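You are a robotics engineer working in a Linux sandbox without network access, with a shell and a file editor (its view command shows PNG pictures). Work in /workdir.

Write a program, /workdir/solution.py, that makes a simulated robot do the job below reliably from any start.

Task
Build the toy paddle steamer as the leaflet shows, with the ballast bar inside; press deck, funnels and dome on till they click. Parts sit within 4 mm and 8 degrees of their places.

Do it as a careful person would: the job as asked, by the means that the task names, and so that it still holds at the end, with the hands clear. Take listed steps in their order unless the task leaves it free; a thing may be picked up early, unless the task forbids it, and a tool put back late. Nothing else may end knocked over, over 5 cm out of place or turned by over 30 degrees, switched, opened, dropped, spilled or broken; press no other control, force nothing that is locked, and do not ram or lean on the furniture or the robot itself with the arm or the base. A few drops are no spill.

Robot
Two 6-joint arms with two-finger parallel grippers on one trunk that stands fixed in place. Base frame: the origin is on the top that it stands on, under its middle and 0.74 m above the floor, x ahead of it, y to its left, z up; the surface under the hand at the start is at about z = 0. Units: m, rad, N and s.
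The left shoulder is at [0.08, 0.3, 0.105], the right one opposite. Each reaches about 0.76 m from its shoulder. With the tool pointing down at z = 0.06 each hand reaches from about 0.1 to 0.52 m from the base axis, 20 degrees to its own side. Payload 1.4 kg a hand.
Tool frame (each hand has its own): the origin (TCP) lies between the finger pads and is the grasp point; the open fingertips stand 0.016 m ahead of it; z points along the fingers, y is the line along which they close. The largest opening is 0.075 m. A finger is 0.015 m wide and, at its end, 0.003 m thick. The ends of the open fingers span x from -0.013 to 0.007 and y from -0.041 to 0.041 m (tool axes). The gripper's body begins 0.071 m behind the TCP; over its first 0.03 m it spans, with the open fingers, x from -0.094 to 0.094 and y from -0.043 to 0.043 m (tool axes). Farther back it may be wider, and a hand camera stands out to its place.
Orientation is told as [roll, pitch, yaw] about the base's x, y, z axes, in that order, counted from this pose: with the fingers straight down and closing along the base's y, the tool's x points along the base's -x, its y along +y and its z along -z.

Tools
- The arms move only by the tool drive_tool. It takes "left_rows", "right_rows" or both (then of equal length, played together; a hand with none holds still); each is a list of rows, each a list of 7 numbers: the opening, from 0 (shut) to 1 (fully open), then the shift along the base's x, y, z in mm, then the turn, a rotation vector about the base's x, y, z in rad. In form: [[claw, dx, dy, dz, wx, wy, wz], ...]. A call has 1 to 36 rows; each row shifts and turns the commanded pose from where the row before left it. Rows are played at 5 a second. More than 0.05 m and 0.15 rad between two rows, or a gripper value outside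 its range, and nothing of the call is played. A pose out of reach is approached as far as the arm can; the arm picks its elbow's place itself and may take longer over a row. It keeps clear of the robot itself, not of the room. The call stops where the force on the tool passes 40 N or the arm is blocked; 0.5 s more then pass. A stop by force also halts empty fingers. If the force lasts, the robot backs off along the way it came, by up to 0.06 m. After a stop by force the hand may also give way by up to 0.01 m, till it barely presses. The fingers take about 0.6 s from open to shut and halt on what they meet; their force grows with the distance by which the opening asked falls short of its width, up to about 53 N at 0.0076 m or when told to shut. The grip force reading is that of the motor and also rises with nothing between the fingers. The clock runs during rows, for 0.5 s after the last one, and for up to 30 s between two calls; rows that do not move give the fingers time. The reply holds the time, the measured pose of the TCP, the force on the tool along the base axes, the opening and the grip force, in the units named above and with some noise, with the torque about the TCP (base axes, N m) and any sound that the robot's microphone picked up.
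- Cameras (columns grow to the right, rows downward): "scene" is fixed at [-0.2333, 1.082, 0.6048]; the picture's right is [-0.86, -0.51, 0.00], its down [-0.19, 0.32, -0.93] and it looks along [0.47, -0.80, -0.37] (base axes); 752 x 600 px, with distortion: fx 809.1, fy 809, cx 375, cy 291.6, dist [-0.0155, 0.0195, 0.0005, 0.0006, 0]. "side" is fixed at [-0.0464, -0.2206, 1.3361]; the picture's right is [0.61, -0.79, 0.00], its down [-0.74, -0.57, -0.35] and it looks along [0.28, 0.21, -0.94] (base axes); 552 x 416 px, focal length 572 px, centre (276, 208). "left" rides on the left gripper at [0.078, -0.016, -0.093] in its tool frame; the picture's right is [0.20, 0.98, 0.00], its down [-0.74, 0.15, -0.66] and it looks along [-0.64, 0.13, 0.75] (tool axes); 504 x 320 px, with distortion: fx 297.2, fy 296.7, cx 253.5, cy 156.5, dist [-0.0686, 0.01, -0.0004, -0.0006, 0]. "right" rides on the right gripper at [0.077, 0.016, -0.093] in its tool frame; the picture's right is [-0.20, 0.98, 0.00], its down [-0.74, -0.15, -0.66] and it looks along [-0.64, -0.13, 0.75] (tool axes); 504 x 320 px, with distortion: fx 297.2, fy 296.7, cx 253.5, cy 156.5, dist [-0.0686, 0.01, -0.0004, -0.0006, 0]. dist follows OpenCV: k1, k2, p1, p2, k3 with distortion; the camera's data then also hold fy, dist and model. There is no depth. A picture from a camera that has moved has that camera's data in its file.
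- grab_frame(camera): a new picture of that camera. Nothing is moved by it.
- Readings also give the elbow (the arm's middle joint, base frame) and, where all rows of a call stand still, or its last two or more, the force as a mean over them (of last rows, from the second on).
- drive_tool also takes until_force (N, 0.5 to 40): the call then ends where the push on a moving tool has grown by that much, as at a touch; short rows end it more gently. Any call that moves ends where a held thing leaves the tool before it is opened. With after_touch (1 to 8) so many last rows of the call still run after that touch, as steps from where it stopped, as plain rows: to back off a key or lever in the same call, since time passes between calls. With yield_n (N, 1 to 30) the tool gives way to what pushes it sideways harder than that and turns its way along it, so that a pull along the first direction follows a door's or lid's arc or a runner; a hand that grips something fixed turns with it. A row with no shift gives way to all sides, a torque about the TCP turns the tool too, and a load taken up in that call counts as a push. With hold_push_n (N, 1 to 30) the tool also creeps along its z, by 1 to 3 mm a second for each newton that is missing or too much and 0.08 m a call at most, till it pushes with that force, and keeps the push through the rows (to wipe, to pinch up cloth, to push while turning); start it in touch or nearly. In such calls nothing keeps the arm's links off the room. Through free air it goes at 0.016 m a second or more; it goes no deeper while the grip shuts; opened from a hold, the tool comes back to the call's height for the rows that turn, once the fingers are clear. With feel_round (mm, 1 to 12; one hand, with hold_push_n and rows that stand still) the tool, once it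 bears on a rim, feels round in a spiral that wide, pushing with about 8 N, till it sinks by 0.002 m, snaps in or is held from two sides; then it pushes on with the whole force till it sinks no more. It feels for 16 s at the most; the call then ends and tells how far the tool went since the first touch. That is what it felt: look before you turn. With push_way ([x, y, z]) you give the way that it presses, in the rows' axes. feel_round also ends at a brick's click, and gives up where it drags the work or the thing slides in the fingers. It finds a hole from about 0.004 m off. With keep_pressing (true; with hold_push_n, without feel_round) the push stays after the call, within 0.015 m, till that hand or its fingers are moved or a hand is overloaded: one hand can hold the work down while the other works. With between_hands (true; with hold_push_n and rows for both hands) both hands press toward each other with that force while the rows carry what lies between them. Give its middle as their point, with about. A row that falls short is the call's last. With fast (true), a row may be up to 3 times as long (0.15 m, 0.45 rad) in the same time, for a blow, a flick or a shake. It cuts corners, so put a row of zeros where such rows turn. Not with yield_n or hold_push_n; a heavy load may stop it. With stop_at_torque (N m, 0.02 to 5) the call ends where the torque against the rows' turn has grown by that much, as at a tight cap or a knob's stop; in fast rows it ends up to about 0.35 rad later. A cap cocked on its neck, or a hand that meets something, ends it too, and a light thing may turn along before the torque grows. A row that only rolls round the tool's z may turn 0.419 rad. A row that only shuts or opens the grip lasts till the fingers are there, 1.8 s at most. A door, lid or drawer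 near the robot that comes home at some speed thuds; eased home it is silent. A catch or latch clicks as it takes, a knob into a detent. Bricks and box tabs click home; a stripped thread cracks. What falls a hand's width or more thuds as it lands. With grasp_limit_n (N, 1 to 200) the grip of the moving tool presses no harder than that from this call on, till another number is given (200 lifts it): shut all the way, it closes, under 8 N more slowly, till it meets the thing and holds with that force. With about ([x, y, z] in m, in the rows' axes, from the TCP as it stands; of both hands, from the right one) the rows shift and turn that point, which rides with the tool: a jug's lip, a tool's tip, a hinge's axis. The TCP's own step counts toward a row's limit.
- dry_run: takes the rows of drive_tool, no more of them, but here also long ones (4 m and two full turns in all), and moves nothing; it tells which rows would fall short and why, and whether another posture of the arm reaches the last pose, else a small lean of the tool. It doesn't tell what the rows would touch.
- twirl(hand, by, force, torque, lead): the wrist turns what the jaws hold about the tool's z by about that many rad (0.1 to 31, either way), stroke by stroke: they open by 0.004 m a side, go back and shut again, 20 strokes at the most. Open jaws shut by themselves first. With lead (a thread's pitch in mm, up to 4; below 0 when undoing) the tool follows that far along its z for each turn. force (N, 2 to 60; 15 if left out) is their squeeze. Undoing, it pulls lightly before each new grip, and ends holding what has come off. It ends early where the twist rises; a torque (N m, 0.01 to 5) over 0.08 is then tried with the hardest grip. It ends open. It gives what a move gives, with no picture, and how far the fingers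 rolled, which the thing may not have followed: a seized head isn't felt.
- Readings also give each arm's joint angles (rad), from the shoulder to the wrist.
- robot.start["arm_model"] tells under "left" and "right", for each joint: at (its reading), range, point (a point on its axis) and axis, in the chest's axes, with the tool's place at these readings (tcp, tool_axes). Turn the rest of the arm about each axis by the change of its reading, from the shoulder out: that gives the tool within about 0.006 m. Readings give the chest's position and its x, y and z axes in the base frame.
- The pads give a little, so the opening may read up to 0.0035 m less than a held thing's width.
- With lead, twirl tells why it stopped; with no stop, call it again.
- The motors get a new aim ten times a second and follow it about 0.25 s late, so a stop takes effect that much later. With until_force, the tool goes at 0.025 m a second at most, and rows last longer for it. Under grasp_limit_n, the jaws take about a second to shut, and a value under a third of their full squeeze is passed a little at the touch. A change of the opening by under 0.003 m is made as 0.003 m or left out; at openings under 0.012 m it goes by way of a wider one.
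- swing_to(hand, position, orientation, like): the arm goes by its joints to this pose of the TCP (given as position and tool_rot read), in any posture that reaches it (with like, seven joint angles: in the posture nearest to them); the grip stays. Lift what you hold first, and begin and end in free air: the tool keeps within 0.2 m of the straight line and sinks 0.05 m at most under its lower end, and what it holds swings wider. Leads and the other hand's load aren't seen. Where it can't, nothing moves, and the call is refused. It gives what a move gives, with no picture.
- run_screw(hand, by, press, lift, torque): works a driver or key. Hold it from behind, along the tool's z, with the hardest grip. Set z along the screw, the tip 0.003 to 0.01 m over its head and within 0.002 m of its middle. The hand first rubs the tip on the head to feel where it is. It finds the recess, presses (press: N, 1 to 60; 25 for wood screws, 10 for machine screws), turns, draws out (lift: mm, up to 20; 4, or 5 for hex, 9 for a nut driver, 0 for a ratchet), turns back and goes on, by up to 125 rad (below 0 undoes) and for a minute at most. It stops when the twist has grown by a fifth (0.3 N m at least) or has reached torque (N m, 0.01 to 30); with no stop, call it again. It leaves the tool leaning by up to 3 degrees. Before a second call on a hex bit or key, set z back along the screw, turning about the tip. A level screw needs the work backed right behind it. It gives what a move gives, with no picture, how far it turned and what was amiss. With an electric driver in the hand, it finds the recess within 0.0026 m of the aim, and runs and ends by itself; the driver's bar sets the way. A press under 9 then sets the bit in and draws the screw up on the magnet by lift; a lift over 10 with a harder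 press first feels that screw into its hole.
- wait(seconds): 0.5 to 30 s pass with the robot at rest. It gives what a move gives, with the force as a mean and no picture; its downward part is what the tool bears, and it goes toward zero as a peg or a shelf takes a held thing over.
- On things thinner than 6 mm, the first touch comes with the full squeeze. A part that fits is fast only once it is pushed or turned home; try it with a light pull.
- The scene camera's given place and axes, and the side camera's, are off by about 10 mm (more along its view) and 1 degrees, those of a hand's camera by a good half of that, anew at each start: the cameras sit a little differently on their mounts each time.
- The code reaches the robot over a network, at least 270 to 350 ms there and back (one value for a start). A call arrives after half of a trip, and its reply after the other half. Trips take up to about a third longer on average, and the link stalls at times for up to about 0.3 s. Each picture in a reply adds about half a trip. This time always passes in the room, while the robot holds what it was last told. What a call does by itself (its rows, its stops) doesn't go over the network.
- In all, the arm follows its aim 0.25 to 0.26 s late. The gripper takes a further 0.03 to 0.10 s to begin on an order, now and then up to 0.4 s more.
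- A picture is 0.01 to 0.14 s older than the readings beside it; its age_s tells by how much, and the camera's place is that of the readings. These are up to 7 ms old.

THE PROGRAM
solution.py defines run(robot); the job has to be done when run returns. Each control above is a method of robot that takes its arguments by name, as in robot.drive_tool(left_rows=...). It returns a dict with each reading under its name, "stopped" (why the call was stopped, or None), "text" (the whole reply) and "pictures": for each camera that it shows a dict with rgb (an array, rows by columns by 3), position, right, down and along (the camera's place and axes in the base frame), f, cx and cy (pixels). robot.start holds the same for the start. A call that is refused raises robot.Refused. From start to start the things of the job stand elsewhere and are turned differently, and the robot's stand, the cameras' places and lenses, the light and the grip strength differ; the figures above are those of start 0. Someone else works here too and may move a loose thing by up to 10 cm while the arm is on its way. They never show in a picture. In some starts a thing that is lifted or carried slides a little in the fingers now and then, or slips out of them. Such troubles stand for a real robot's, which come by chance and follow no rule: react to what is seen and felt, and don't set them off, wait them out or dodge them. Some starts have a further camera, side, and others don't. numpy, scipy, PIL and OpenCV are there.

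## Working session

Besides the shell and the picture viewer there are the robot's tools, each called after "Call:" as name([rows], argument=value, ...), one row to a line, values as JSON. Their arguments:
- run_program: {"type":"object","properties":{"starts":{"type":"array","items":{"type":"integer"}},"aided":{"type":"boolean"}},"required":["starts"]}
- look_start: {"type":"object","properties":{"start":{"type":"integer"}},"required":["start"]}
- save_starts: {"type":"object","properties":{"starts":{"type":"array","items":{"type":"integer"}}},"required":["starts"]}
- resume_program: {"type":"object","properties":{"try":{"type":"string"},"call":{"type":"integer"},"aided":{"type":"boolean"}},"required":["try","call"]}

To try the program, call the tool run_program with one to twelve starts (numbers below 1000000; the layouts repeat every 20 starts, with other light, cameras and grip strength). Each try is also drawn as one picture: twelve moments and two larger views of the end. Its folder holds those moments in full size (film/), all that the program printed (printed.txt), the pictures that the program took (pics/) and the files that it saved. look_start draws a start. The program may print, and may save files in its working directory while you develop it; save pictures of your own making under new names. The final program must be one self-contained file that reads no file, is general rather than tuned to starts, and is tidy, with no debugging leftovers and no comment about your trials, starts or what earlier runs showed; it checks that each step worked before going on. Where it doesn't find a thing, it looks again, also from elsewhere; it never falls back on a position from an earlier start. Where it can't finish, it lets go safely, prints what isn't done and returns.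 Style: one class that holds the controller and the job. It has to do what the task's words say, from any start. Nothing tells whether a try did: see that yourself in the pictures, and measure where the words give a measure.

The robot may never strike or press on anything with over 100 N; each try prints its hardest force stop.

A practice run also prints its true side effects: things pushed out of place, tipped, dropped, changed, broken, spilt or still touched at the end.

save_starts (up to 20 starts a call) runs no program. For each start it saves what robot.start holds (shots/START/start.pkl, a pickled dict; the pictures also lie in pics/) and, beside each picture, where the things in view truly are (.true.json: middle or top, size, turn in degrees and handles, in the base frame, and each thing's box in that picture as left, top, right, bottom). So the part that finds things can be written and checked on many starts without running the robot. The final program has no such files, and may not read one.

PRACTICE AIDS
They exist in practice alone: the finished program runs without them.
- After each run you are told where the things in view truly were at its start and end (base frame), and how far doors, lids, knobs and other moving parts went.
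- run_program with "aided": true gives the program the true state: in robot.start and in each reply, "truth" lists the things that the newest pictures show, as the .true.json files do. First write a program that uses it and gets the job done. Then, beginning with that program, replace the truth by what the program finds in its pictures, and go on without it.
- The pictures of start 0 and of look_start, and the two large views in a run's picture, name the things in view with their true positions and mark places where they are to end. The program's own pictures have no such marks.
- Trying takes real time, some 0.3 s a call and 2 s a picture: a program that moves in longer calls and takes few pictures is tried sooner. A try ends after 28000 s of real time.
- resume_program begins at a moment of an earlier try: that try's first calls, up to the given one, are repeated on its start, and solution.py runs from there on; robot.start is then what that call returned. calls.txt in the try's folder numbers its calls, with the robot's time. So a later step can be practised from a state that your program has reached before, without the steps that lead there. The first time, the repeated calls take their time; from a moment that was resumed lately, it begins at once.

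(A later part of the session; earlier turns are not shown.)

```bash
cd /workdir && wc -l src/* dev/*.py && cat src/a_geo.py src/b_parts.py
```

```text
   226 src/a_geo.py
   113 src/b_parts.py
   143 src/c_kit.py
   394 src/d_vision.py
   171 src/e_filter.py
   226 src/f_find.py
   141 src/g_move.py
    76 src/h_plan.py
   177 src/i_job.py
    66 dev/ba.py
    50 dev/ba2.py
    13 dev/baview.py
    37 dev/boot.py
  1667 dev/core.py
    36 dev/d1.py
    15 dev/d2.py
    12 dev/d3.py
    16 dev/d4.py
    22 dev/d5.py
    59 dev/drv.py
     7 dev/ed.py
    27 dev/fing0.py
    47 dev/fing1.py
    26 dev/fr.py
    17 dev/fr2.py
    16 dev/fr3.py
    54 dev/gt.py
    10 dev/k1.py
    37 dev/k2.py
    29 dev/k3.py
    10 dev/k4.py
    50 dev/kin.py
    36 dev/kin0.py
    15 dev/lay.py
    11 dev/lay2.py
    26 dev/lk.py
    53 dev/mod0.py
    20 dev/mont.py
     1 dev/p1.py
   104 dev/rec.py
     7 dev/show.py
    22 dev/sv.py
    11 dev/t1.py
     6 dev/t2.py
    17 dev/t3.py
     6 dev/t4.py
    12 dev/t5.py
     8 dev/tail.py
    27 dev/tail_fr.py
   103 dev/vis0.py
    26 dev/viz.py
  4501 total
"""Builds the toy paddle steamer with two arms and their hand cameras.

Every part is known by a small solid model.  The models are matched to the pictures of the
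hand cameras, and one Kalman filter holds both the poses of the parts and the errors of the
arms' readings.  For each part a planner picks the hand and the grasp, with a stop on the work
board if the part has to be turned over or round.  The part is lined up over its place by sight,
lowered into it, pressed if it has to click, and looked at again before the next one is taken.
"""
from contextlib import suppress
from functools import lru_cache
from itertools import product
from types import SimpleNamespace as Record

import cv2
import numpy as np
from scipy.linalg import block_diag
from scipy.spatial import ConvexHull, cKDTree
from scipy.spatial.transform import Rotation

X, Y, Z = 0, 1, 2
MM = 0.001
HALF, QUARTER = np.pi, np.pi / 2
DOWN = np.array([0, 0, -1.0])


# ---------------------------------------------------------------------------------------------
# Rigid motions: 4 x 4 matrices, singly or in stacks
# ---------------------------------------------------------------------------------------------

def norm(v):
    return np.linalg.norm(v, axis=-1)


def unit(v):
    return v / (norm(v)[..., None] + 1e-12)


def turn(axis, angle):
    angle = np.asarray(angle, float)
    pose = np.zeros(angle.shape + (4, 4)) + np.eye(4)
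    i, j = (axis + 1) % 3, (axis + 2) % 3
    pose[..., i, i] = pose[..., j, j] = np.cos(angle)
    pose[..., j, i] = np.sin(angle)
    pose[..., i, j] = -np.sin(angle)
    return pose


def shift(offset):
    offset = np.asarray(offset, float)
    pose = np.zeros(offset.shape[:-1] + (4, 4)) + np.eye(4)
    pose[..., :3, 3] = offset
    return pose


def lifted(pose, height):
    return shift(np.multiply.outer(height, [0, 0, 1])) @ pose


def inverse(pose):
    return np.linalg.inv(pose)


def apply(pose, points):
    return points @ np.swapaxes(pose[..., :3, :3], -1, -2) + pose[..., None, :3, 3]


def point_of(pose, point):
    return pose[..., :3, :3] @ point + pose[..., :3, 3]


def motion(vector):
    """The pose for a shift and a rotation vector, given as six numbers."""
    vector = np.array(vector, float)
    pose = shift(vector[..., :3])
    pose[..., :3, :3] = Rotation.from_rotvec(vector[..., 3:]).as_matrix()
    return pose


def vector_of(pose):
    """The six numbers of a pose; undoes motion."""
    turned = Rotation.from_matrix(pose[..., :3, :3]).as_rotvec()
    return np.concatenate([pose[..., :3, 3], turned], axis=-1)


def swing(start, end):
    """The smallest rotation that takes one direction to another."""
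    axis = np.cross(start, end)
    angle = np.arctan2(norm(axis), np.dot(start, end))
    if norm(axis) < 1e-9:
        axis = np.cross(start, np.eye(3)[np.argmin(np.abs(start))])
    return motion(np.r_[0, 0, 0, unit(axis) * angle])


def spread(frame, deviations):
    """The covariance of a pose whose six deviations are given in a frame fixed to it."""
    axes = frame[:3, :3]
    carry = np.block([[axes, np.cross(frame[:3, 3], axes.T).T], [np.zeros((3, 3)), axes]])
    return carry @ np.diag(np.square(deviations)) @ carry.T


# ---------------------------------------------------------------------------------------------
# The arms
# ---------------------------------------------------------------------------------------------

SIDES = {"left": 1, "right": -1}
JOINT_LOW = np.array([-2.583, -1.535, 0.035, -1.535, 0.035, -2.059])
JOINT_HIGH = np.array([3.019, 2.059, 3.054, 1.535, 3.106, 2.059])
STIFFNESS = np.array([80, 80, 80, 10, 10, 10.0])          # N m / rad
FRICTION = np.array([8, 20, 15, 13, 15, 14]) * 0.001      # rad by which a joint trails its command
PARKED = np.array([-0.6, -0.2, 1.5, 1.35, 1.57, 0.0])
LOOKOUTS = np.array([[-0.13, -0.13, 1.63, 1.48, 2.2, -1.85], [0.92, -0.34, 1.89, 1.43, 2.42, -1.81],
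                     [0.14, -0.42, 1.94, 1.15, 0.84, 1.73], [-0.39, -0.37, 1.84, 1.3, 0.93, 1.95],
                     [-0.66, -0.09, 1.57, 1.39, 0.93, 1.77]])
FULL_OPENING = 0.075
FINGERS_DOWN = turn(Y, HALF)
PAD = np.array([-0.5, 0, 7.5]) * MM                       # the middle of the pads in the tool frame
TIP = np.array([-0.5, 0, 14.3]) * MM


def forward(side, q):
    """The pose of the tool for joint angles."""
    q = np.moveaxis(q, -1, 0)
    return (shift([0.06, 0.3 * side, 0.105]) @ turn(Z, -side * q[0]) @ shift([0.02, 0, 0])
            @ turn(Y, q[1]) @ shift([0, 0, 0.264]) @ turn(Y, q[2]) @ shift([-0.06, 0, 0.245])
            @ turn(Y, q[3]) @ shift([0, 0, 0.0748]) @ turn(X, -side * (q[4] - QUARTER))
            @ turn(Z, -side * q[5]) @ shift([0.044, 0, 0.1655]))


def backward(side, tool):
    """The joint angles for a pose of the tool; the elbow is left straight where it is too far."""
    wrist = point_of(tool, [-0.044, 0, -0.1655]) - [0.06, 0.3 * side, 0.105]
    heading = np.arctan2(wrist[..., 1], wrist[..., 0])
    hand = turn(Z, -heading) @ tool
    pitch = np.arctan2(hand[..., 0, 2], hand[..., 2, 2]) % (2 * np.pi)
    lean = -np.arcsin(np.clip(hand[..., 1, 2], -1, 1))
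    roll = np.arctan2(hand[..., 1, 0], hand[..., 1, 1])
    out = norm(wrist[..., :2]) - 0.02 - 0.0748 * np.sin(pitch)
    up = wrist[..., 2] - 0.0748 * np.cos(pitch)
    upper, fore = 0.264, np.hypot(0.245, 0.06)
    bend = np.arccos(np.clip((out**2 + up**2 - upper**2 - fore**2) / (2 * upper * fore), -1, 1))
    shoulder = np.arctan2(out, up) - np.arctan2(fore * np.sin(bend), upper + fore * np.cos(bend))
    elbow = bend + np.arctan2(0.06, 0.245)
    return np.stack([-side * heading, shoulder, elbow, pitch - shoulder - elbow,
                     QUARTER - side * lean, -side * roll], axis=-1)


def joint_room(q):
    """How far the tightest joint is from the end of the range that is put to use."""
    low = np.maximum(JOINT_LOW, [-1.7, -1.0, 0.45, -1.0, 0.5, -9])
    high = np.minimum(JOINT_HIGH, [1.35, 1.7, 2.9, 9, 2.64, 9])
    return np.minimum(q - low, high - q).min(axis=-1)


def tool_jacobian(side, q):
    """How the tool centre point moves with each joint (3 x 6)."""
    moved = forward(side, q + 1e-5 * np.eye(6))[:, :3, 3]
    return (moved - forward(side, q)[:3, 3]).T / 1e-5


def posture(side, tool):
    """Joint angles for a pose; where the wrist cannot turn so far, the position comes first."""
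    q = backward(side, tool)
    for _ in range(6):
        q = q.clip(JOINT_LOW + 0.025, JOINT_HIGH - 0.025)
        miss = tool[:3, 3] - forward(side, q)[:3, 3]
        if norm(miss) < 0.00005:
            break
        slopes = tool_jacobian(side, q)[:, :3]
        q[:3] += np.linalg.solve(slopes.T @ slopes + 0.0005 * np.eye(3), slopes.T @ miss)
    return q.clip(JOINT_LOW, JOINT_HIGH)


def dipped(side, q, depth):
    """The posture in which the shoulder alone has lowered the tool by that much."""
    return q + np.eye(6)[1] * depth / -tool_jacobian(side, q)[2, 1]


def steps_between(poses):
    """The shifts and turns, in the base axes, that lead from each pose to the next."""
    steps = vector_of(poses[1:] @ inverse(poses[:-1]))
    steps[:, :3] = np.diff(poses[:, :3, 3], axis=0)
    return steps


def straight(start, end, stride):
    """Poses along a straight line, at most `stride` apart and closer together near its end."""
    whole = steps_between(np.array([start, end]))[0]
    length = max(norm(whole[:3]), 0.2 * norm(whole[3:]), 1e-6)
    left = [0.0]
    while left[-1] < length:
        left.append(left[-1] + min(stride, 0.0015 + left[-1]))
    poses = motion(np.outer(1 - np.array(left[-2::-1]) / left[-1], whole))
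    return shift(start[:3, 3]) @ poses @ shift(-start[:3, 3]) @ start


def read_tool(reply, hand):
    pose = shift(reply[hand + "_position"])
    pose[:3, :3] = Rotation.from_euler("xyz", reply[hand + "_tool_rot"]).as_matrix()
    return pose @ FINGERS_DOWN


def read_camera(picture):
    pose = shift(picture["position"])
    axes = np.c_[picture["right"], picture["down"], picture["along"]]
    pose[:3, :3] = Rotation.from_matrix(axes).as_matrix()
    return pose


@lru_cache(maxsize=64)
def hand_balls(opening):
    """Balls that cover the hand, in the tool frame: centres and radii, with a safety margin."""
    balls = []
    for z, thickness, margin, count in [(12.2, 2.7, 0, 4), (8.5, 3.4, 0, 4), (4, 4.2, 0, 5),
                                        (-2, 5.3, 0, 5), (-9, 6.6, 0.5, 5), (-18, 9.4, 1, 5),
                                        (-30, 14.4, 1.5, 5), (-45, 20.6, 2, 4), (-62, 27, 2, 4)]:
        radius = thickness / 2
        rear = -6.8 - 0.89 * (13.5 - z)
        for x in np.linspace(rear + radius, 5.9 - radius, count):
            y = opening / 2 / MM + radius + margin
            balls += [(x, side * y, z, radius + margin) for side in (1, -1)]
    balls += [(x, y, -88, 24) for x in (-76, -44, -12) for y in (-25, 0, 25)]
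    balls += [(-44, 0, -125, 42), (-44, 0, -195, 65), (78, 0, -100, 36), (35, 0, -115, 20)]
    balls = np.array(balls) * MM
    return balls[:, :3], balls[:, 3]


# ---------------------------------------------------------------------------------------------
# Solid models: unions of convex pieces, measured in mm
# ---------------------------------------------------------------------------------------------

# A piece that is painted BULK takes up room and hides other things, but its edges are not used.
# STEEL is grey where it faces up; its sides mirror whatever is near.
(NOTHING, RED, YELLOW, BLUE, GREEN, ORANGE, WHITE, BLACK, WOOD, GREY, STEEL, HOLE, FINGER,
 BULK) = range(14)


def box(xs, ys, zs):
    """Corners of a box; a single number stands for the span from minus to plus that much."""
    xs, ys, zs = [(-span, span) if np.isscalar(span) else span for span in (xs, ys, zs)]
    return np.array([(x, y, z) for x in xs for y in ys for z in zs], float)


def lathe(profile, x=0.0, sides=32):
    """Corners of a body of revolution about an upright axis, from (radius, height) pairs."""
    angle = (np.arange(sides) + 0.5) * 2 * np.pi / sides
    ring = np.c_[np.cos(angle), np.sin(angle), 0 * angle] * 2 / (1 + np.cos(np.pi / sides))
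    return np.vstack([ring * radius + [x, 0, z] for radius, z in profile])


def rod(radius, bottom, top, x=0.0):
    return lathe([(radius, bottom), (radius, top)], x)


def peg(radius, bottom, top, x=0.0):
    return lathe([(radius, bottom), (radius, top - 1.5), (radius - 1.5, top)], x)


def piece(paint, corners):
    """A convex piece: its planes, its edges with the normals beside them, and surface points."""
    corners = np.asarray(corners, float) * MM
    hull = ConvexHull(corners)
    normals = hull.equations[:, :3]
    edges = np.array([(*np.delete(hull.simplices[i], k), i, j)
                      for i, beside in enumerate(hull.neighbors) for k, j in enumerate(beside)
                      if i < j and normals[i] @ normals[j] < 0.99999])
    points = []
    for a, b, c in corners[hull.simplices]:
        steps = [np.linspace(0, 1, min(int(norm(far - a) / 0.002) + 2, 100)) for far in (b, c)]
        s, t = [grid.reshape(-1, 1) for grid in np.meshgrid(*steps)]
        points.append((a + s * (b - a) + t * (c - a))[(s + t)[:, 0] <= 1.001])
    centre = (corners.min(axis=0) + corners.max(axis=0)) / 2
    return Record(paint=paint, corners=corners, planes=np.unique(hull.equations.round(6), axis=0),
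                  ends=corners[edges[:, :2]], beside=normals[edges[:, 2:]], centre=centre,
                  radius=norm(corners - centre).max(), points=np.vstack(points))


def thinned(points, spacing):
    return points[np.unique(np.round(points / spacing), axis=0, return_index=True)[1]]


def solid(*painted):
    pieces = [piece(paint, corners) for paint, corners in painted]
    drawn = [p for p in pieces if p.paint != BULK]
    corners = np.vstack([p.corners for p in pieces])
    centre = (corners.min(axis=0) + corners.max(axis=0)) / 2
    beside = np.vstack([p.beside for p in drawn])
    return Record(pieces=pieces, corners=corners[ConvexHull(corners).vertices], centre=centre,
                  radius=norm(corners - centre).max(), ends=np.vstack([p.ends for p in drawn]),
                  beside=beside, sharp=(beside[:, 0] * beside[:, 1]).sum(axis=1) < 0.6,
                  centres=np.array([p.centre for p in pieces]),
                  radii=np.array([p.radius for p in pieces]), sketches={},
                  points=thinned(np.vstack([corners] + [p.points for p in pieces]), 0.002))


def hull_solid():
    bow = [(x, side * y, z) for x, y in [(86.7, 37.2), (110, 33.4), (135, 19.2), (149.4, 0.05)]
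           for side in (1, -1) for z in (0.3, 37)]
    painted = [(RED, box((-93.8, 86.7), 37.2, (0.3, 5.8))), (RED, bow),
               (RED, box((-93.8, -86.8), 37.2, (0.3, 37))),
               (RED, rod(8.7, 37, 55.7, 118)), (HOLE, rod(4.2, 37, 55.75, 118))]
    for side in (1, -1):
        fork = (side * 28.7, side * 36.9)
        painted += [(RED, box((-93.8, 86.7), (side * 29.9, side * 37.2), (0.3, 37))),
                    (BULK, box(86.8, (side * 26.8, side * 29.9), (23, 27))),
                    (WHITE, box((-92, 86), (side * 36, side * 37.9), (25.2, 31))),
                    (RED, box((-138.7, -93.8), fork, (16.5, 29.5))),
                    (RED, box((-138.7, -128.6), fork, (29.5, 42.7))),
                    (RED, box((-119.6, -109.4), fork, (29.5, 42.7))),
                    (RED, box((side * 30.8, side * 33.7), 13.7, (5.8, 12.4))),
                    (RED, box((14, 30.8), (side * 10.8, side * 13.7), (5.8, 12.4))),
                    (RED, box((-30.8, -14), (side * 10.8, side * 13.7), (5.8, 12.4)))]
    return solid(*painted)


def ring_solid(paint, radius, thickness):
    angle = np.arange(16) * np.pi / 8
    section = np.c_[radius + thickness * np.cos(angle), 0 * angle, thickness * np.sin(angle)]
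    sections = apply(turn(Z, np.arange(26) * np.pi / 12), section)
    ring = solid(*[(paint, np.vstack(sections[i:i + 3])) for i in range(24)])
    once = np.unique(ring.ends.mean(axis=1).round(6), axis=0, return_index=True)[1]
    smooth = once[~ring.sharp[once]]
    ring.ends, ring.beside, ring.sharp = ring.ends[smooth], ring.beside[smooth], ring.sharp[smooth]
    return ring


@lru_cache(maxsize=8)
def finger_solid(opening):
    """Both fingers as the hand camera sees them, in the tool frame."""
    levels = np.array([
        [(5.9, -0.2, 13.7), (5.9, 2.6, 13.7), (-6.8, -0.4, 12.4), (-6.8, 2.6, 12.4)],
        [(5.9, 0.6, -12.7), (5.9, 7.2, -12.7), (-29.4, 0.9, -12.7), (-29.4, 5.8, -12.7)],
        [(5.9, 2.6, -45.9), (5.9, 21.1, -45.9), (-59.4, 2.7, -45.9), (-59.4, 15, -45.9)],
        [(5.9, 3.2, -55.2), (5.9, 24.8, -55.2), (-67.9, 3.2, -55.2), (-67.9, 24.8, -55.2)],
    ]) + [0, opening / 2 / MM, 0]
    return solid((BULK, box((-94, 5), 46, (-100, -55))),
                 *[(FINGER, np.vstack(span) * [1, side, 1])
                   for side in (1, -1) for span in (levels[:2], levels[1:])])
```

```bash
cd /workdir && cat src/c_kit.py src/d_vision.py
```

```text
# ---------------------------------------------------------------------------------------------
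# The kit: what each part looks like, how it may lie, where it is gripped and where it belongs
# ---------------------------------------------------------------------------------------------

UPRIGHT, UPSIDE_DOWN = np.eye(4), turn(X, HALF)
ON_SIDE, ON_OTHER_SIDE = turn(X, QUARTER), turn(X, -QUARTER)
ROUND = turn(Z, np.arange(24) * np.pi / 12)
ROUND_EITHER_WAY = np.vstack([ROUND, ROUND @ UPSIDE_DOWN])
BOARD_TOP = 0.009
BOARD_HALF = np.array([0.15, 0.36])


def grip(centre, width, closing=UPRIGHT, short=0.0, cost=0.0):
    """The jaws close along the y axis of `closing`, with the pads `short` mm before `centre`."""
    return Record(frame=shift(np.multiply(centre, MM)) @ closing, width=width * MM,
                  short=short * MM, cost=cost)


def item(name, shape, rests=(UPRIGHT,), usual=1, twins=(UPRIGHT,), grips=(), carrier=None,
         seat=(0, 0, 0), depth=0.0, clicks=False, stand=None):
    """One thing of the job.

    rests: the ways it can lie, of which the first `usual` are looked for first
    twins: the turns that leave it looking the same
    carrier, seat, depth: the part that takes it, its place there, and how far it sinks into it
    stand: the holder in which it is handed out
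    """
    return Record(name=name, shape=shape, rests=np.array(rests), usual=usual, twins=np.array(twins),
                  grips=grips, carrier=carrier, seat=shift(np.multiply(seat, MM)), depth=depth * MM,
                  clicks=clicks, stand=stand, grasps=None)


def grasps_of(part):
    """All the ways to hold a part: poses of the tool in its frame, with widths and costs."""
    own = cKDTree(part.shape.points)
    ways = (turn(Y, np.arange(36) * HALF / 18)[:, None] @ turn(Z, [0, HALF])).reshape(-1, 4, 4)
    found = []
    for hold in part.grips:
        centres, radii = hand_balls(hold.width + 0.002)
        for short, cost in [(0, 0), (0.0025, 0.15), (0.005, 0.8)]:
            tools = hold.frame @ ways @ shift(-PAD - [0, 0, hold.short + short])
            free = (own.query(apply(tools, centres))[0] > radii).all(axis=1)
            found += [(tool, hold.width, hold.cost + cost) for tool in tools[free]]
    tools, widths, costs = map(np.array, zip(*found))
    return Record(tools=tools, widths=widths, costs=costs)


def backed_off(part, tool):
    """A grasp drawn back along the fingers till their tips are well clear of the part."""
    return tool @ shift([0, 0, apply(inverse(tool), part.shape.corners)[:, 2].min() - TIP[2] - 0.015])


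def leaflet_steps():
    """The loose parts in the order in which the leaflet puts them on."""
    along_x, along_z = turn(Z, QUARTER), ON_SIDE
    any_face = [UPRIGHT, UPSIDE_DOWN, ON_SIDE, ON_OTHER_SIDE]

    ballast = item(
        "ballast bar", solid((STEEL, box(29.8, 9.8, 7.8))), [UPRIGHT, ON_SIDE], 2,
        twins=[UPRIGHT] + [turn(axis, HALF) for axis in (X, Y, Z)],
        grips=[grip((0, 0, 0), 20, short=1), grip((0, 0, 0), 60, along_x, cost=0.5),
               grip((0, 0, 0), 16, along_z)],
        carrier="hull", seat=(0, 0, 13.8), depth=6.6)

    wheel = item(
        "paddle wheel",
        solid((YELLOW, rod(24, 23, 26)), (YELLOW, rod(24, -26, -23)), (YELLOW, rod(4, -39.7, 39.7)),
              (BULK, rod(21, -23, 23))),
        [ON_SIDE, turn(X, 0.6)], twins=ROUND_EITHER_WAY,
        grips=[grip((0, 0, 0), 52, along_z, short=17), grip((0, 0, 24), 48, cost=1)],
        carrier="hull", seat=(-124.1, 0, 33.5), depth=13.2,
        stand=solid(*[(WOOD, box(15, (side * 28.5, side * 37), (0, 31))) for side in (1, -1)]))
    wheel.seat = wheel.seat @ ON_SIDE

    deck = item(
        "deck",
        solid((WOOD, box(86, 29, (0, 11))), (BLACK, peg(5.7, 11, 31.2, -69.2)),
              (WHITE, peg(3.9, 11, 60.7, -34)), (WHITE, peg(3.9, 11, 60.7, 6)),
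              (WHITE, peg(3.9, 11, 23.3, 74.2))), any_face,
        grips=[grip((6, 0, 40), 7.8, closing) for closing in ROUND[:12:2]]
        + [grip((0, 0, 5.5), 58, short=2.5, cost=1)],
        carrier="hull", seat=(0, 0, 27), depth=10, clicks=True)

    lifebuoy = item(
        "lifebuoy", ring_solid(ORANGE, 11.6, 5.1), twins=ROUND_EITHER_WAY,
        grips=[grip((0, 0, 0), 33.4, short=0.7)], carrier="deck", seat=(-69.2, 0, 16.1), depth=18)

    barrel = item(
        "barrel",
        solid((GREEN, rod(10, 0, 26)), (BLACK, rod(10.2, 5.3, 7.1)), (BLACK, rod(10.2, 18.8, 20.6)),
              (HOLE, rod(4.4, -0.05, 5))), [UPRIGHT, ON_SIDE, UPSIDE_DOWN], 2, ROUND,
        grips=[grip((0, 0, 14), 20.4), grip((0, 0, 20), 20.4, cost=0.3)],
        carrier="deck", seat=(74.2, 0, 11), depth=12.5)

    cabin = item(
        "cabin",
        solid((WHITE, box(52, 23, (0, 27.8))), *[(HOLE, rod(4.3, -0.05, 27.85, x)) for x in (-39, 1)],
              *[(BLACK, box((x - 6.4, x + 6.4), 23.2, (7.8, 19.6))) for x in range(-38, 39, 19)]),
        [UPRIGHT, ON_SIDE, ON_OTHER_SIDE],
        grips=[grip((0, 0, 14), 46), grip((0, 0, 14), 28, along_z)]
        + [grip((x, 0, 14), 46, cost=0.7) for x in (-25, 25)],
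        carrier="deck", seat=(5, 0, 11), depth=50)

    roof = item(
        "roof",
        solid((BLUE, box(55, 26, (0, 9))), *[(HOLE, rod(4.25, -0.05, 9.05, x)) for x in (-39, 1)],
              (BLUE, np.vstack([box((29.1, 42.9), 6.9, (9, 19.3)), box((30.6, 41.4), 5.4, (20.8,))]))),
        any_face[:2],
        grips=[grip((0, 0, 4.5), 52)] + [grip((x, 0, 4.5), 52, cost=0.7) for x in (-25, 25)],
        carrier="deck", seat=(5, 0, 39), depth=22, stand=solid((WOOD, box(48, 18, (0, 9.5)))))

    funnel = solid((BLACK, rod(10.9, 0, 43.8)), (YELLOW, rod(11.05, 26.8, 36)),
                   (HOLE, rod(4.2, -0.05, 5)))
    funnels = [item(name, funnel, [ON_SIDE, UPRIGHT, UPSIDE_DOWN], 1, ROUND,
                    grips=[grip((0, 0, 24), 22), grip((0, 0, 33), 22, cost=0.2)],
                    carrier="deck", seat=(x, 0, 48), depth=13, clicks=True)
               for name, x in [("rear funnel", -34), ("front funnel", 6)]]

    wheelhouse = item(
        "wheelhouse",
        solid((WHITE, box(15.9, 15.9, (0, 29.8))), (WHITE, peg(3.9, 29.8, 37.8)),
              (BLACK, box(11, 16.1, (17.3, 26.1))), (BLACK, box(16.1, 11, (17.3, 26.1))),
              (HOLE, box(7.5, 7.5, (-0.05, 5)))), [UPRIGHT, ON_SIDE, UPSIDE_DOWN], twins=ROUND[::6],
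        grips=[grip((0, 0, 16), 32)], carrier="roof", seat=(36, 0, 9), depth=12)

    dome = item(
        "dome",
        solid((RED, lathe([(18.9, 0), (18.9, 8.2), (13.5, 13), (7, 16.1), (1, 18.3)])),
              (HOLE, rod(4.3, -0.05, 5))), any_face[:2], twins=ROUND,
        grips=[grip((0, 0, 5), 38, short=0.8)],
        carrier="wheelhouse", seat=(0, 0, 30), depth=8, clicks=True)

    mast = item(
        "mast",
        solid((BLUE, rod(3.7, 0, 52.6)), (BLUE, rod(7.7, 52.6, 65.6)),
              (YELLOW, lathe([(6, 65.6), (6, 75.1), (3, 79.8)]))),
        [UPRIGHT, turn(X, QUARTER - 0.075)], twins=ROUND,
        grips=[grip((0, 0, 59), 15.4)], carrier="hull", seat=(118, 0, 37.7), depth=18,
        stand=solid((WOOD, rod(10, 0, 15.4))))

    return [ballast, wheel, deck, lifebuoy, barrel, cabin, roof, *funnels, wheelhouse, dome, mast]


# ---------------------------------------------------------------------------------------------
# Seeing: solid models are matched to the edges and colours of a picture
# ---------------------------------------------------------------------------------------------

DIRECTIONS = 8          # edges are sorted into so many directions
FAINT = 3.0             # grey levels per pixel at which an edge counts half
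UNSEEN = 0.3            # what a point scores where it is hidden or outside the picture
SWELLING = 0.4          # pixels by which an outline may seem too wide or too narrow
FEWEST_POINTS = 12      # an outline with fewer points is not matched
SCATTER = np.random.default_rng(0).normal(size=(600, 6))


def ramp(value, low, high):
    return np.clip((value - low) / (high - low), 0, 1)


def paint_maps(rgb):
    """For each paint, how well every pixel agrees with it, from 0.1 to 1."""
    exposure = -np.log(1 - np.clip(rgb, 1, 255) / 270)
    hue, colour, value = cv2.split(cv2.cvtColor(exposure, cv2.COLOR_RGB2HSV))
    light = value / np.median(value)
    colour = colour * value / (value + 0.03)
    glare = 0.5 * ramp(value, 1.8, 2.4)

    def tint(middle, width, pale, strong):
        off = np.abs((hue - middle + 180) % 360 - 180)
        return np.maximum(ramp(off, width + 8, width) * ramp(colour, pale, strong), glare)

    maps = np.ones((BULK + 1, *value.shape), np.float32)
    maps[RED] = tint(0, 8, 0.2, 0.45)
    maps[ORANGE] = tint(19, 7, 0.4, 0.65)
    maps[YELLOW] = tint(42, 10, 0.45, 0.7)
    maps[GREEN] = tint(120, 35, 0.15, 0.35)
    maps[BLUE] = tint(219, 12, 0.22, 0.45)
    maps[WOOD] = tint(36, 9, 0.15, 0.35)
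    maps[GREY] = ramp(colour, 0.55, 0.25)
    maps[WHITE] = maps[GREY] * ramp(light, 0.2, 0.45)
    maps[BLACK] = ramp(light, 0.9, 0.5)
    maps[HOLE] = ramp(light, 1.1, 0.7)
    maps[NOTHING] = 1 - 0.7 * (maps[[RED, GREEN, BLUE]].max(axis=0) - glare)
    return 0.1 + 0.9 * maps


def edge_strength(across, along):
    """From the squared slopes of the picture across and along a line: is there an edge?"""
    return across / (across + 3 * along + FAINT**2)


def colour_cast(picture):
    """The colour of grey in a picture that shows much of the work board and the fingers."""
    pixels = picture["rgb"][::4, ::4].reshape(-1, 3) + 1.0
    warmth = np.log(pixels[:, 0] / pixels[:, 2])
    pale = (np.abs(warmth) < 0.6) & (pixels.min(axis=1) > 30) & (pixels.max(axis=1) < 250)
    low, high = np.percentile(warmth[pale], [15, 45])
    grey = pixels[pale & (warmth >= low) & (warmth <= high)].mean(axis=0)
    return grey / grey.mean()


def prepare(picture, grey):
    """A picture without lens distortion and colour cast, with its slopes, edges and paints."""
    focal = np.array([picture["f"], picture.get("fy", picture["f"])])
    middle = np.array([picture["cx"], picture["cy"]])
    lens = np.vstack([np.c_[np.diag(focal), middle], [0, 0, 1]])
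    size = picture["rgb"].shape[1::-1]
    bent = cv2.initUndistortRectifyMap(lens, np.array(picture.get("dist", [0] * 5), float), None,
                                       lens, size, cv2.CV_32FC1)
    rgb = cv2.remap(np.float32(picture["rgb"] / grey), *bent, cv2.INTER_CUBIC,
                    borderMode=cv2.BORDER_REPLICATE)
    rgb = cv2.GaussianBlur(rgb, (0, 0), 0.6)
    tones = rgb @ np.float32([[0.3, 0.59, 0.11], [0.35, -0.29, -0.06], [-0.12, -0.23, 0.35]]).T
    right, down = [cv2.Scharr(tones, -1, *order, scale=1 / 32) for order in ((1, 0), (0, 1))]
    products = np.stack([(a * b).sum(axis=2) for a, b in ((right, right), (right, down), (down, down))])
    angle = np.arange(DIRECTIONS, dtype=np.float32) * np.pi / DIRECTIONS
    across = np.tensordot(np.c_[np.cos(angle)**2, np.sin(2 * angle), np.sin(angle)**2], products, 1)
    return Record(rgb=rgb, focal=focal, middle=middle, size=np.array(size), slopes=(right, down),
                  edges=edge_strength(across, np.roll(across, DIRECTIONS // 2, axis=0)),
                  paints=paint_maps(rgb), widened={})


def project(view, points):
    return points[..., :2] / np.maximum(points[..., 2:], 0.01) * view.focal + view.middle


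def rays_of(view, pixels):
    return np.c_[(pixels - view.middle) / view.focal, np.ones(len(pixels))]


def inside(view, pixels, margin=3):
    return ((pixels > margin) & (pixels < view.size - 1 - margin)).all(axis=-1)


def cells_of(view, pixels):
    """Flat indices of pixels; those outside the picture land on its border."""
    column = np.clip(pixels[..., 0] + 0.5, 0, view.size[0] - 1).astype(np.int32)
    row = np.clip(pixels[..., 1] + 0.5, 0, view.size[1] - 1).astype(np.int32)
    return row * int(view.size[0]) + column


def look_up(maps, layers, cells):
    return maps.take(cells + layers * maps[0].size)


def cast(view, scene, rays):
    """Where rays from the camera meet a list of (solid, pose): depth, paint, normal and which."""
    depth, normal = np.full(len(rays), 9.0), np.zeros((len(rays), 3))
    paint, owner = np.full(len(rays), NOTHING), np.full(len(rays), -1)
    ways = unit(rays)
    for number, (shape, pose) in enumerate(scene):
        centres = apply(pose, shape.centres)
        near = (centres**2).sum(axis=1)[:, None] - (centres @ ways.T)**2 < shape.radii[:, None]**2
        eye, local = -pose[:3, 3] @ pose[:3, :3], rays @ pose[:3, :3]
        for index in np.flatnonzero(near.any(axis=1)):
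            planes, some = shape.pieces[index].planes, np.flatnonzero(near[index])
            facing = local[some] @ planes[:, :3].T + 1e-12
            far = -(planes[:, :3] @ eye + planes[:, 3]) / facing
            entries = np.where(facing < 0, far, -9)
            entry, leave = entries.max(axis=1), np.where(facing > 0, far, 9).min(axis=1)
            hit = (entry > 0) & (entry < leave) & (entry < depth[some])
            some = some[hit]
            depth[some], paint[some], owner[some] = entry[hit], shape.pieces[index].paint, number
            normal[some] = planes[entries[hit].argmax(axis=1), :3] @ pose[:3, :3].T
    paint[(paint == STEEL) & (normal @ view.camera[2, :3] > 0.7)] = GREY
    return depth, paint, normal, owner


def outline(view, shape, pose, others=(), step=3.0):
    """Points on the edges of a solid that the camera can see, `step` pixels apart."""
    eye = -pose[:3, 3] @ pose[:3, :3]
    facing = np.einsum("eki,ei->ek", shape.beside, eye - shape.ends[:, 0]) > 0
    ends = shape.ends[(facing[:, 0] != facing[:, 1]) | (shape.sharp & facing[:, 0])]
    lengths = norm(np.diff(project(view, apply(pose, ends)), axis=1)[:, 0]).clip(1e-9, 900)
    marks = np.r_[0, np.cumsum(lengths)]
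    along = np.arange(step / 2, marks[-1], step)
    edge = np.searchsorted(marks, along) - 1
    tangents = ends[edge, 1] - ends[edge, 0]
    points = ends[edge, 0] + tangents * ((along - marks[edge]) / lengths[edge])[:, None]
    placed = apply(pose, points)
    shown = inside(view, project(view, placed)) & (placed[:, 2] > 0.03)
    points, tangents, distance = points[shown], unit(tangents[shown]), placed[shown, 2]
    pixels, normals = pixels_and_normals(view, pose, points, tangents)

    probes = np.vstack([pixels + normals * offset for offset in (0, -0.6, 0.6, -2.5, 2.5)])
    met = cast(view, [(shape, pose), *others], rays_of(view, probes))
    depth, paint, normal, owner = [found.reshape(5, len(points), *found.shape[1:]) for found in met]
    folded = (normal[1] * normal[2]).sum(axis=1) < 0.8
    painted = (paint[1] != paint[2]) & (paint[1:3] != BULK).all(axis=0)
    hidden = (depth[0] < distance - 0.0003) | ((owner > 0) & (depth < distance - 0.003)).any(axis=0)
    stepped = np.abs(depth[1] - depth[2]) > 0.004
    keep = (painted | (folded | stepped) & (paint[1] != FINGER)) & ~hidden
    broad = paint[1:3] == paint[3:]
    mirrored = (paint[1:3] == STEEL).any(axis=0) & (paint[1:3] != GREY).all(axis=0)
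    weights = np.where(painted & ~mirrored, 1, 0.4) * np.where(broad.all(axis=0), 1, 0.4)
    dark = np.isin(paint, (BLACK, HOLE)).astype(float)
    brighter = np.where(painted, dark[1] - dark[2], (normal[2] - normal[1]) @ view.camera[2, :3])
    return Record(points=points[keep], tangents=tangents[keep], pixels=pixels[keep],
                  normals=normals[keep], paints=np.where(broad, paint[1:3], BULK)[:, keep],
                  weights=weights[keep], brighter=brighter[keep].round(),
                  outward=((owner[1] == 0) * 1.0 - (owner[2] == 0))[keep])


def pixels_and_normals(view, pose, points, tangents):
    pixels = project(view, apply(pose, points))
    along = unit(project(view, apply(pose, points + tangents * 1e-4)) - pixels)
    return pixels, along[..., ::-1] * [-1, 1]


def pixel_slopes(view, pose, line):
    """How far each outline point moves across its edge with each of the pose's six numbers."""
    placed = apply(pose, line.points)
    sideways = line.normals * view.focal / placed[:, 2:]
    away = -(sideways * placed[:, :2]).sum(axis=1) / placed[:, 2]
    slopes = np.c_[sideways, away] @ pose[:3, :3]
    return np.c_[slopes, np.cross(line.points, slopes)]


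def support(view, line, pixels, normals, slack, free=None):
    """For many placings of an outline, the share of it with fitting edges and paints close by."""
    slack = 1 if slack < 2 else 3 if slack < 5 else 7
    if slack not in view.widened:
        disc = cv2.getStructuringElement(cv2.MORPH_ELLIPSE, (2 * slack + 1,) * 2)
        view.widened[slack] = np.stack([cv2.blur(cv2.dilate(np.uint8(255 * layer), disc), disc.shape)
                                        for layer in (*view.paints, *view.edges.clip(0, 1))])
    maps, cells = view.widened[slack], cells_of(view, pixels)
    direction = np.round(np.arctan2(normals[:, 1], normals[:, 0]) * DIRECTIONS / np.pi).astype(int)
    score = np.float32(255.0**-3)
    for layers in (*line.paints, len(view.paints) + direction % DIRECTIONS):
        score = score * look_up(maps, layers, cells)
    shown = inside(view, pixels) if free is None else free.take(cells)
    return np.where(shown, score, UNSEEN) @ line.weights / line.weights.sum()


def rough_match(view, line, pose, covariance, doubt):
    """Tries many poses that the covariance allows, closing in on the best of them."""
    some = slice(None, None, len(line.points) // 120 + 1)
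    few = Record(paints=line.paints[:, some], weights=line.weights[some])
    root = np.linalg.cholesky(covariance)
    best = np.zeros((1, 6))
    for scale in (1.2, 0.5, 0.2):
        tried = np.vstack([best, np.resize(best, SCATTER.shape) + scale * SCATTER])
        pixels = project(view, apply(pose @ motion(tried @ root.T), line.points[some]))
        score = 60 * support(view, few, pixels, line.normals[some], doubt * scale / 2)
        best = tried[np.argsort((tried**2).sum(axis=1) / 2 - score)[:12]]
    return pose @ motion(root @ best[0])


def edges_near(view, line, reach):
    """The strongest edges on a short line across each outline point: offsets and strengths."""
    offsets = np.arange(-reach - 1, reach + 2)
    pixels = np.float32(line.pixels[:, None] + line.normals[:, None] * offsets[:, None])
    right, down = [cv2.remap(slope, pixels, None, cv2.INTER_CUBIC) for slope in view.slopes]
    cos, sin = line.normals.T[:, :, None, None]
    rise = cos * right + sin * down
    across, along = norm(rise), norm(cos * down - sin * right)
    before, here, after = across[:, :-2], across[:, 1:-1], across[:, 2:]
    strength = edge_strength(here**2, along[:, 1:-1]**2) * ((here > before) & (here >= after))
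    strength[rise[:, 1:-1, 0] * line.brighter[:, None] < 0] *= 0.15
    places = offsets[1:-1] + ((before - after) / np.minimum(before - 2 * here + after, -1e-6) / 2).clip(-1, 1)
    for paints, side in zip(line.paints, (-2, 2)):
        beside = line.pixels[:, None] + line.normals[:, None] * (places[..., None] + side)
        strength = strength * look_up(view.paints, paints[:, None], cells_of(view, beside))
    strength = strength * np.sqrt(here / ((here * strength).max(axis=1, keepdims=True) + 1e-6)).clip(0, 1)
    best = np.argsort(-strength, axis=1)[:, :3]
    return np.take_along_axis(places, best, 1), np.take_along_axis(strength, best, 1)


def fine_match(view, line, pose, offset, stiffness, width, tries):
    """Pulls an outline onto the edges within about `width` pixels, from several starts at once.

    `offset` is how far the pose already is from the expected one, `stiffness` what draws it back.
    Shading makes a thing look a little fatter or thinner; that is a seventh unknown.
    """
    places, strengths = edges_near(view, line, int(3 * width))
    slopes = np.c_[pixel_slopes(view, pose, line), line.outward]
    offset, stiffness = np.r_[offset, 0], block_diag(stiffness, SWELLING**-2)
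    loose = inverse(stiffness + 2 * slopes.T @ slopes / len(slopes) / width**2)
    steps = SCATTER[:tries, :6] @ np.linalg.cholesky(loose).T[:6]
    steps[0] = 0
    for blur in np.geomspace(0.8 * width, max(0.3 * width, 0.8), 7):
        misses = places - (steps @ slopes.T)[..., None]
        shares = strengths * np.exp(-0.5 * (misses / blur)**2)
        found = shares.sum(axis=2)
        trust = 0.5 / blur * line.weights / (found + 0.15)
        information = (slopes.T * (trust * found)[:, None]) @ slopes
        pull = (trust * (shares * misses).sum(axis=2)) @ slopes - (offset + steps) @ stiffness
        steps = steps + np.linalg.solve(information + stiffness, pull[..., None])[..., 0]
    length = line.weights.sum()
    share = (strengths * np.exp(-0.5 * misses**2)).sum(axis=2).clip(0, 0.7) @ line.weights / (0.7 * length)
    surprise = ((offset + steps) @ stiffness * (offset + steps)).sum(axis=1)
    best = np.argmax(share - surprise / 200)
    told, mixed = information[best, :6, :6], information[best, 6, :6]
    told = told - np.outer(mixed, mixed) / (information[best, 6, 6] + stiffness[6, 6])
    return Record(pose=pose @ motion(steps[best, :6]), information=told, surprise=surprise[best],
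                  length=length, share=share[best])


def match(view, shape, pose, covariance, others):
    """Fits a solid to a picture, from an expected pose in the camera's frame and its covariance.

    Gives the pose, what the picture tells about it (an information matrix), how far it is from
    the expected one, the length of the outline and the share of it that was found; or None if
    too little of the solid is in sight.
    """
    line = outline(view, shape, pose, others)
    if len(line.points) < FEWEST_POINTS:
        return None
    slopes = pixel_slopes(view, pose, line)
    doubt = np.sqrt(((slopes @ covariance) * slopes).sum(axis=1).mean())
    fit = Record(pose=rough_match(view, line, pose, covariance, doubt) if doubt > 2.5 else pose)
    for width, tries in [(5.0, 24)] * int(doubt > 5) + [(2.6, 24), (1.4, 1)]:
        if fit.pose is not pose:
            line = outline(view, shape, fit.pose, others)
        if len(line.points) < FEWEST_POINTS:
            return None
        offset = vector_of(inverse(pose) @ fit.pose)
        fit = fine_match(view, line, fit.pose, offset, inverse(covariance), width, tries)
    return fit


def free_pixels(view, scene):
    """A mask of the pixels that none of the solids covers, without the picture's border."""
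    covered = np.zeros(view.size[::-1], np.uint8)
    for shape, pose in scene:
        for part in shape.pieces:
            pixels = project(view, apply(pose, part.corners)).round().astype(np.int32)
            cv2.fillConvexPoly(covered, cv2.convexHull(pixels), 1)
    return cv2.dilate(covered, np.ones((5, 5)), borderValue=1) == 0


def sketch(view, shape, pose):
    """A coarse outline of a solid as seen from about that side, with dots of paint inside it."""
    side = tuple(np.round(5 * unit(-pose[:3, 3] @ pose[:3, :3] - shape.centre)).astype(int))
    key = side, np.argmax(np.abs((view.camera @ pose)[2, :3]))
    if key not in shape.sketches:
        facing = (shift([0, 0, shape.radius * view.focal[0] / 50])
                  @ swing(unit(np.array(side)), DOWN) @ shift(-shape.centre))
        view = Record(**{**vars(view), "camera": view.camera @ pose @ inverse(facing)})
        step = len(outline(view, shape, facing).points) / 20
        line = shape.sketches[key] = outline(view, shape, facing, step=step)
        rays = rays_of(view, view.middle + 35 * SCATTER[:, :2])
        depth, paint = cast(view, [(shape, facing)], rays)[:2]
        some = np.flatnonzero(paint != NOTHING)[:24]
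        line.dots, line.dot_paints = apply(inverse(facing), rays[some] * depth[some, None]), paint[some]
    return shape.sketches[key]


def resting(shape, rest):
    """The pose of a solid that lies that way on the plane z = 0, over the origin."""
    centre = point_of(rest, shape.centre)
    return shift([-centre[0], -centre[1], -apply(rest, shape.corners)[:, 2].min()]) @ rest


def headings(thing, rest, count):
    """Turns about the vertical, a full circle in `count` steps, but only those that differ."""
    same = np.sum((rest @ thing.twins @ rest.T)[:, 2, 2] > 0.999)
    return turn(Z, np.arange(max(count // same, 1)) * 2 * np.pi / count)


def seed_pixels(view, paint, size, free):
    """Pixels where a thing of that paint and radius may be: with edges both ways around them."""
    around = np.ones((2 * int(size) + 5,) * 2, np.uint8)
    edged = np.stack([cv2.dilate(np.uint8(free & (layer > 0.75)), around) for layer in view.edges])
    cornered = (edged & np.roll(edged, DIRECTIONS // 2, axis=0)).any(axis=0)
    painted = cv2.blur(np.where(free, view.paints[paint], 0.3), (int(size * 0.4) + 1,) * 2) > 0.5
    painted = cv2.dilate(np.uint8(painted), np.ones((int(size) + 3,) * 2, np.uint8))
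    stride = int(np.clip(0.07 * size + 1.5, 2, 6))
    return np.argwhere((painted & cornered)[::stride, ::stride])[:, ::-1] * stride


def guesses(view, thing, rests, free, allowed):
    """Slides a thing's outline over a picture, in every heading; gives (score, pose) pairs.

    `free` masks the pixels that no known thing covers; `allowed` tells of places on the board's
    level whether the thing may be there.
    """
    shape, eye, to_camera = thing.shape, view.camera[:3, 3], inverse(view.camera)
    size = shape.radius * view.focal[0] / max(eye[2], 0.12)
    seeds = seed_pixels(view, shape.pieces[0].paint, size, free)
    rays = rays_of(view, seeds) @ view.camera[:3, :3].T
    seeds, rays = seeds[rays[:, 2] < -0.3], rays[rays[:, 2] < -0.3]
    found = []
    for rest in rests:
        lying = headings(thing, rest, 36) @ lifted(resting(shape, rest), BOARD_TOP)
        height = point_of(lying[0], shape.centre)[2]
        places = (eye + rays * (height - eye[2]) / rays[:, 2:]) * [1, 1, 0]
        tiles = np.where(allowed(places), (seeds // 80) @ [1, 100], -1)
        for tile in np.unique(tiles[tiles >= 0]):
            some = np.flatnonzero(tiles == tile)
            middle = some[np.argmin(norm(seeds[some] - seeds[some].mean(axis=0)))]
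            steps = np.float32(seeds[some] - seeds[middle])[:, None]
            for pose in lying:
                seen = to_camera @ shift(places[middle]) @ pose
                line = sketch(view, shape, seen)
                dots = cells_of(view, np.float32(project(view, apply(seen, line.dots))) + steps)
                filled = np.where(free.take(dots), look_up(view.paints, line.dot_paints, dots), 0.5).mean(axis=1)
                fair = np.flatnonzero(filled > 0.52)
                if len(fair):
                    pixels, normals = pixels_and_normals(view, seen, line.points, line.tangents)
                    pixels = np.float32(pixels) + steps[fair]
                    scores = filled[fair] * support(view, line, pixels, normals, 0.07 * size, free)
                    found.append((scores.max(), shift(places[some[fair[scores.argmax()]]]) @ pose))
    return found


def gap(thing, one, other):
    """How far a thing's corners are apart in two poses, at most, with its best twin."""
    corners = thing.shape.corners[::len(thing.shape.corners) // 24 + 1]
    return norm(apply(one @ thing.twins, corners) - apply(other, corners)).max(axis=1).min()


def merit(fit):
    """The share of the outline that was found, less a fine for being far from the expected."""
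    return fit.share - max(fit.surprise - 12, 0) / 80


def learned(shared, doubt, fit):
    """By how much a match shrinks a covariance that has `shared` in common with the pose."""
    less = shared @ np.linalg.solve(np.eye(6) + fit.information @ doubt, fit.information) @ shared.T
    return (less + less.T) / 2


def leeway(thing, pose, deviations, axes=None):
    """A covariance for a thing's pose, from deviations about its centre in the given axes."""
    frame = shift(thing.shape.centre)
    frame[:3, :3] = pose[:3, :3].T if axes is None else pose[:3, :3].T @ axes[:3, :3]
    covariance = spread(frame, deviations)
    if is_round(thing):
        covariance[5] = covariance[:, 5] = 0
    return covariance + 1e-10 * np.eye(6)


def is_round(thing):
    return len(thing.twins) >= len(ROUND)
```

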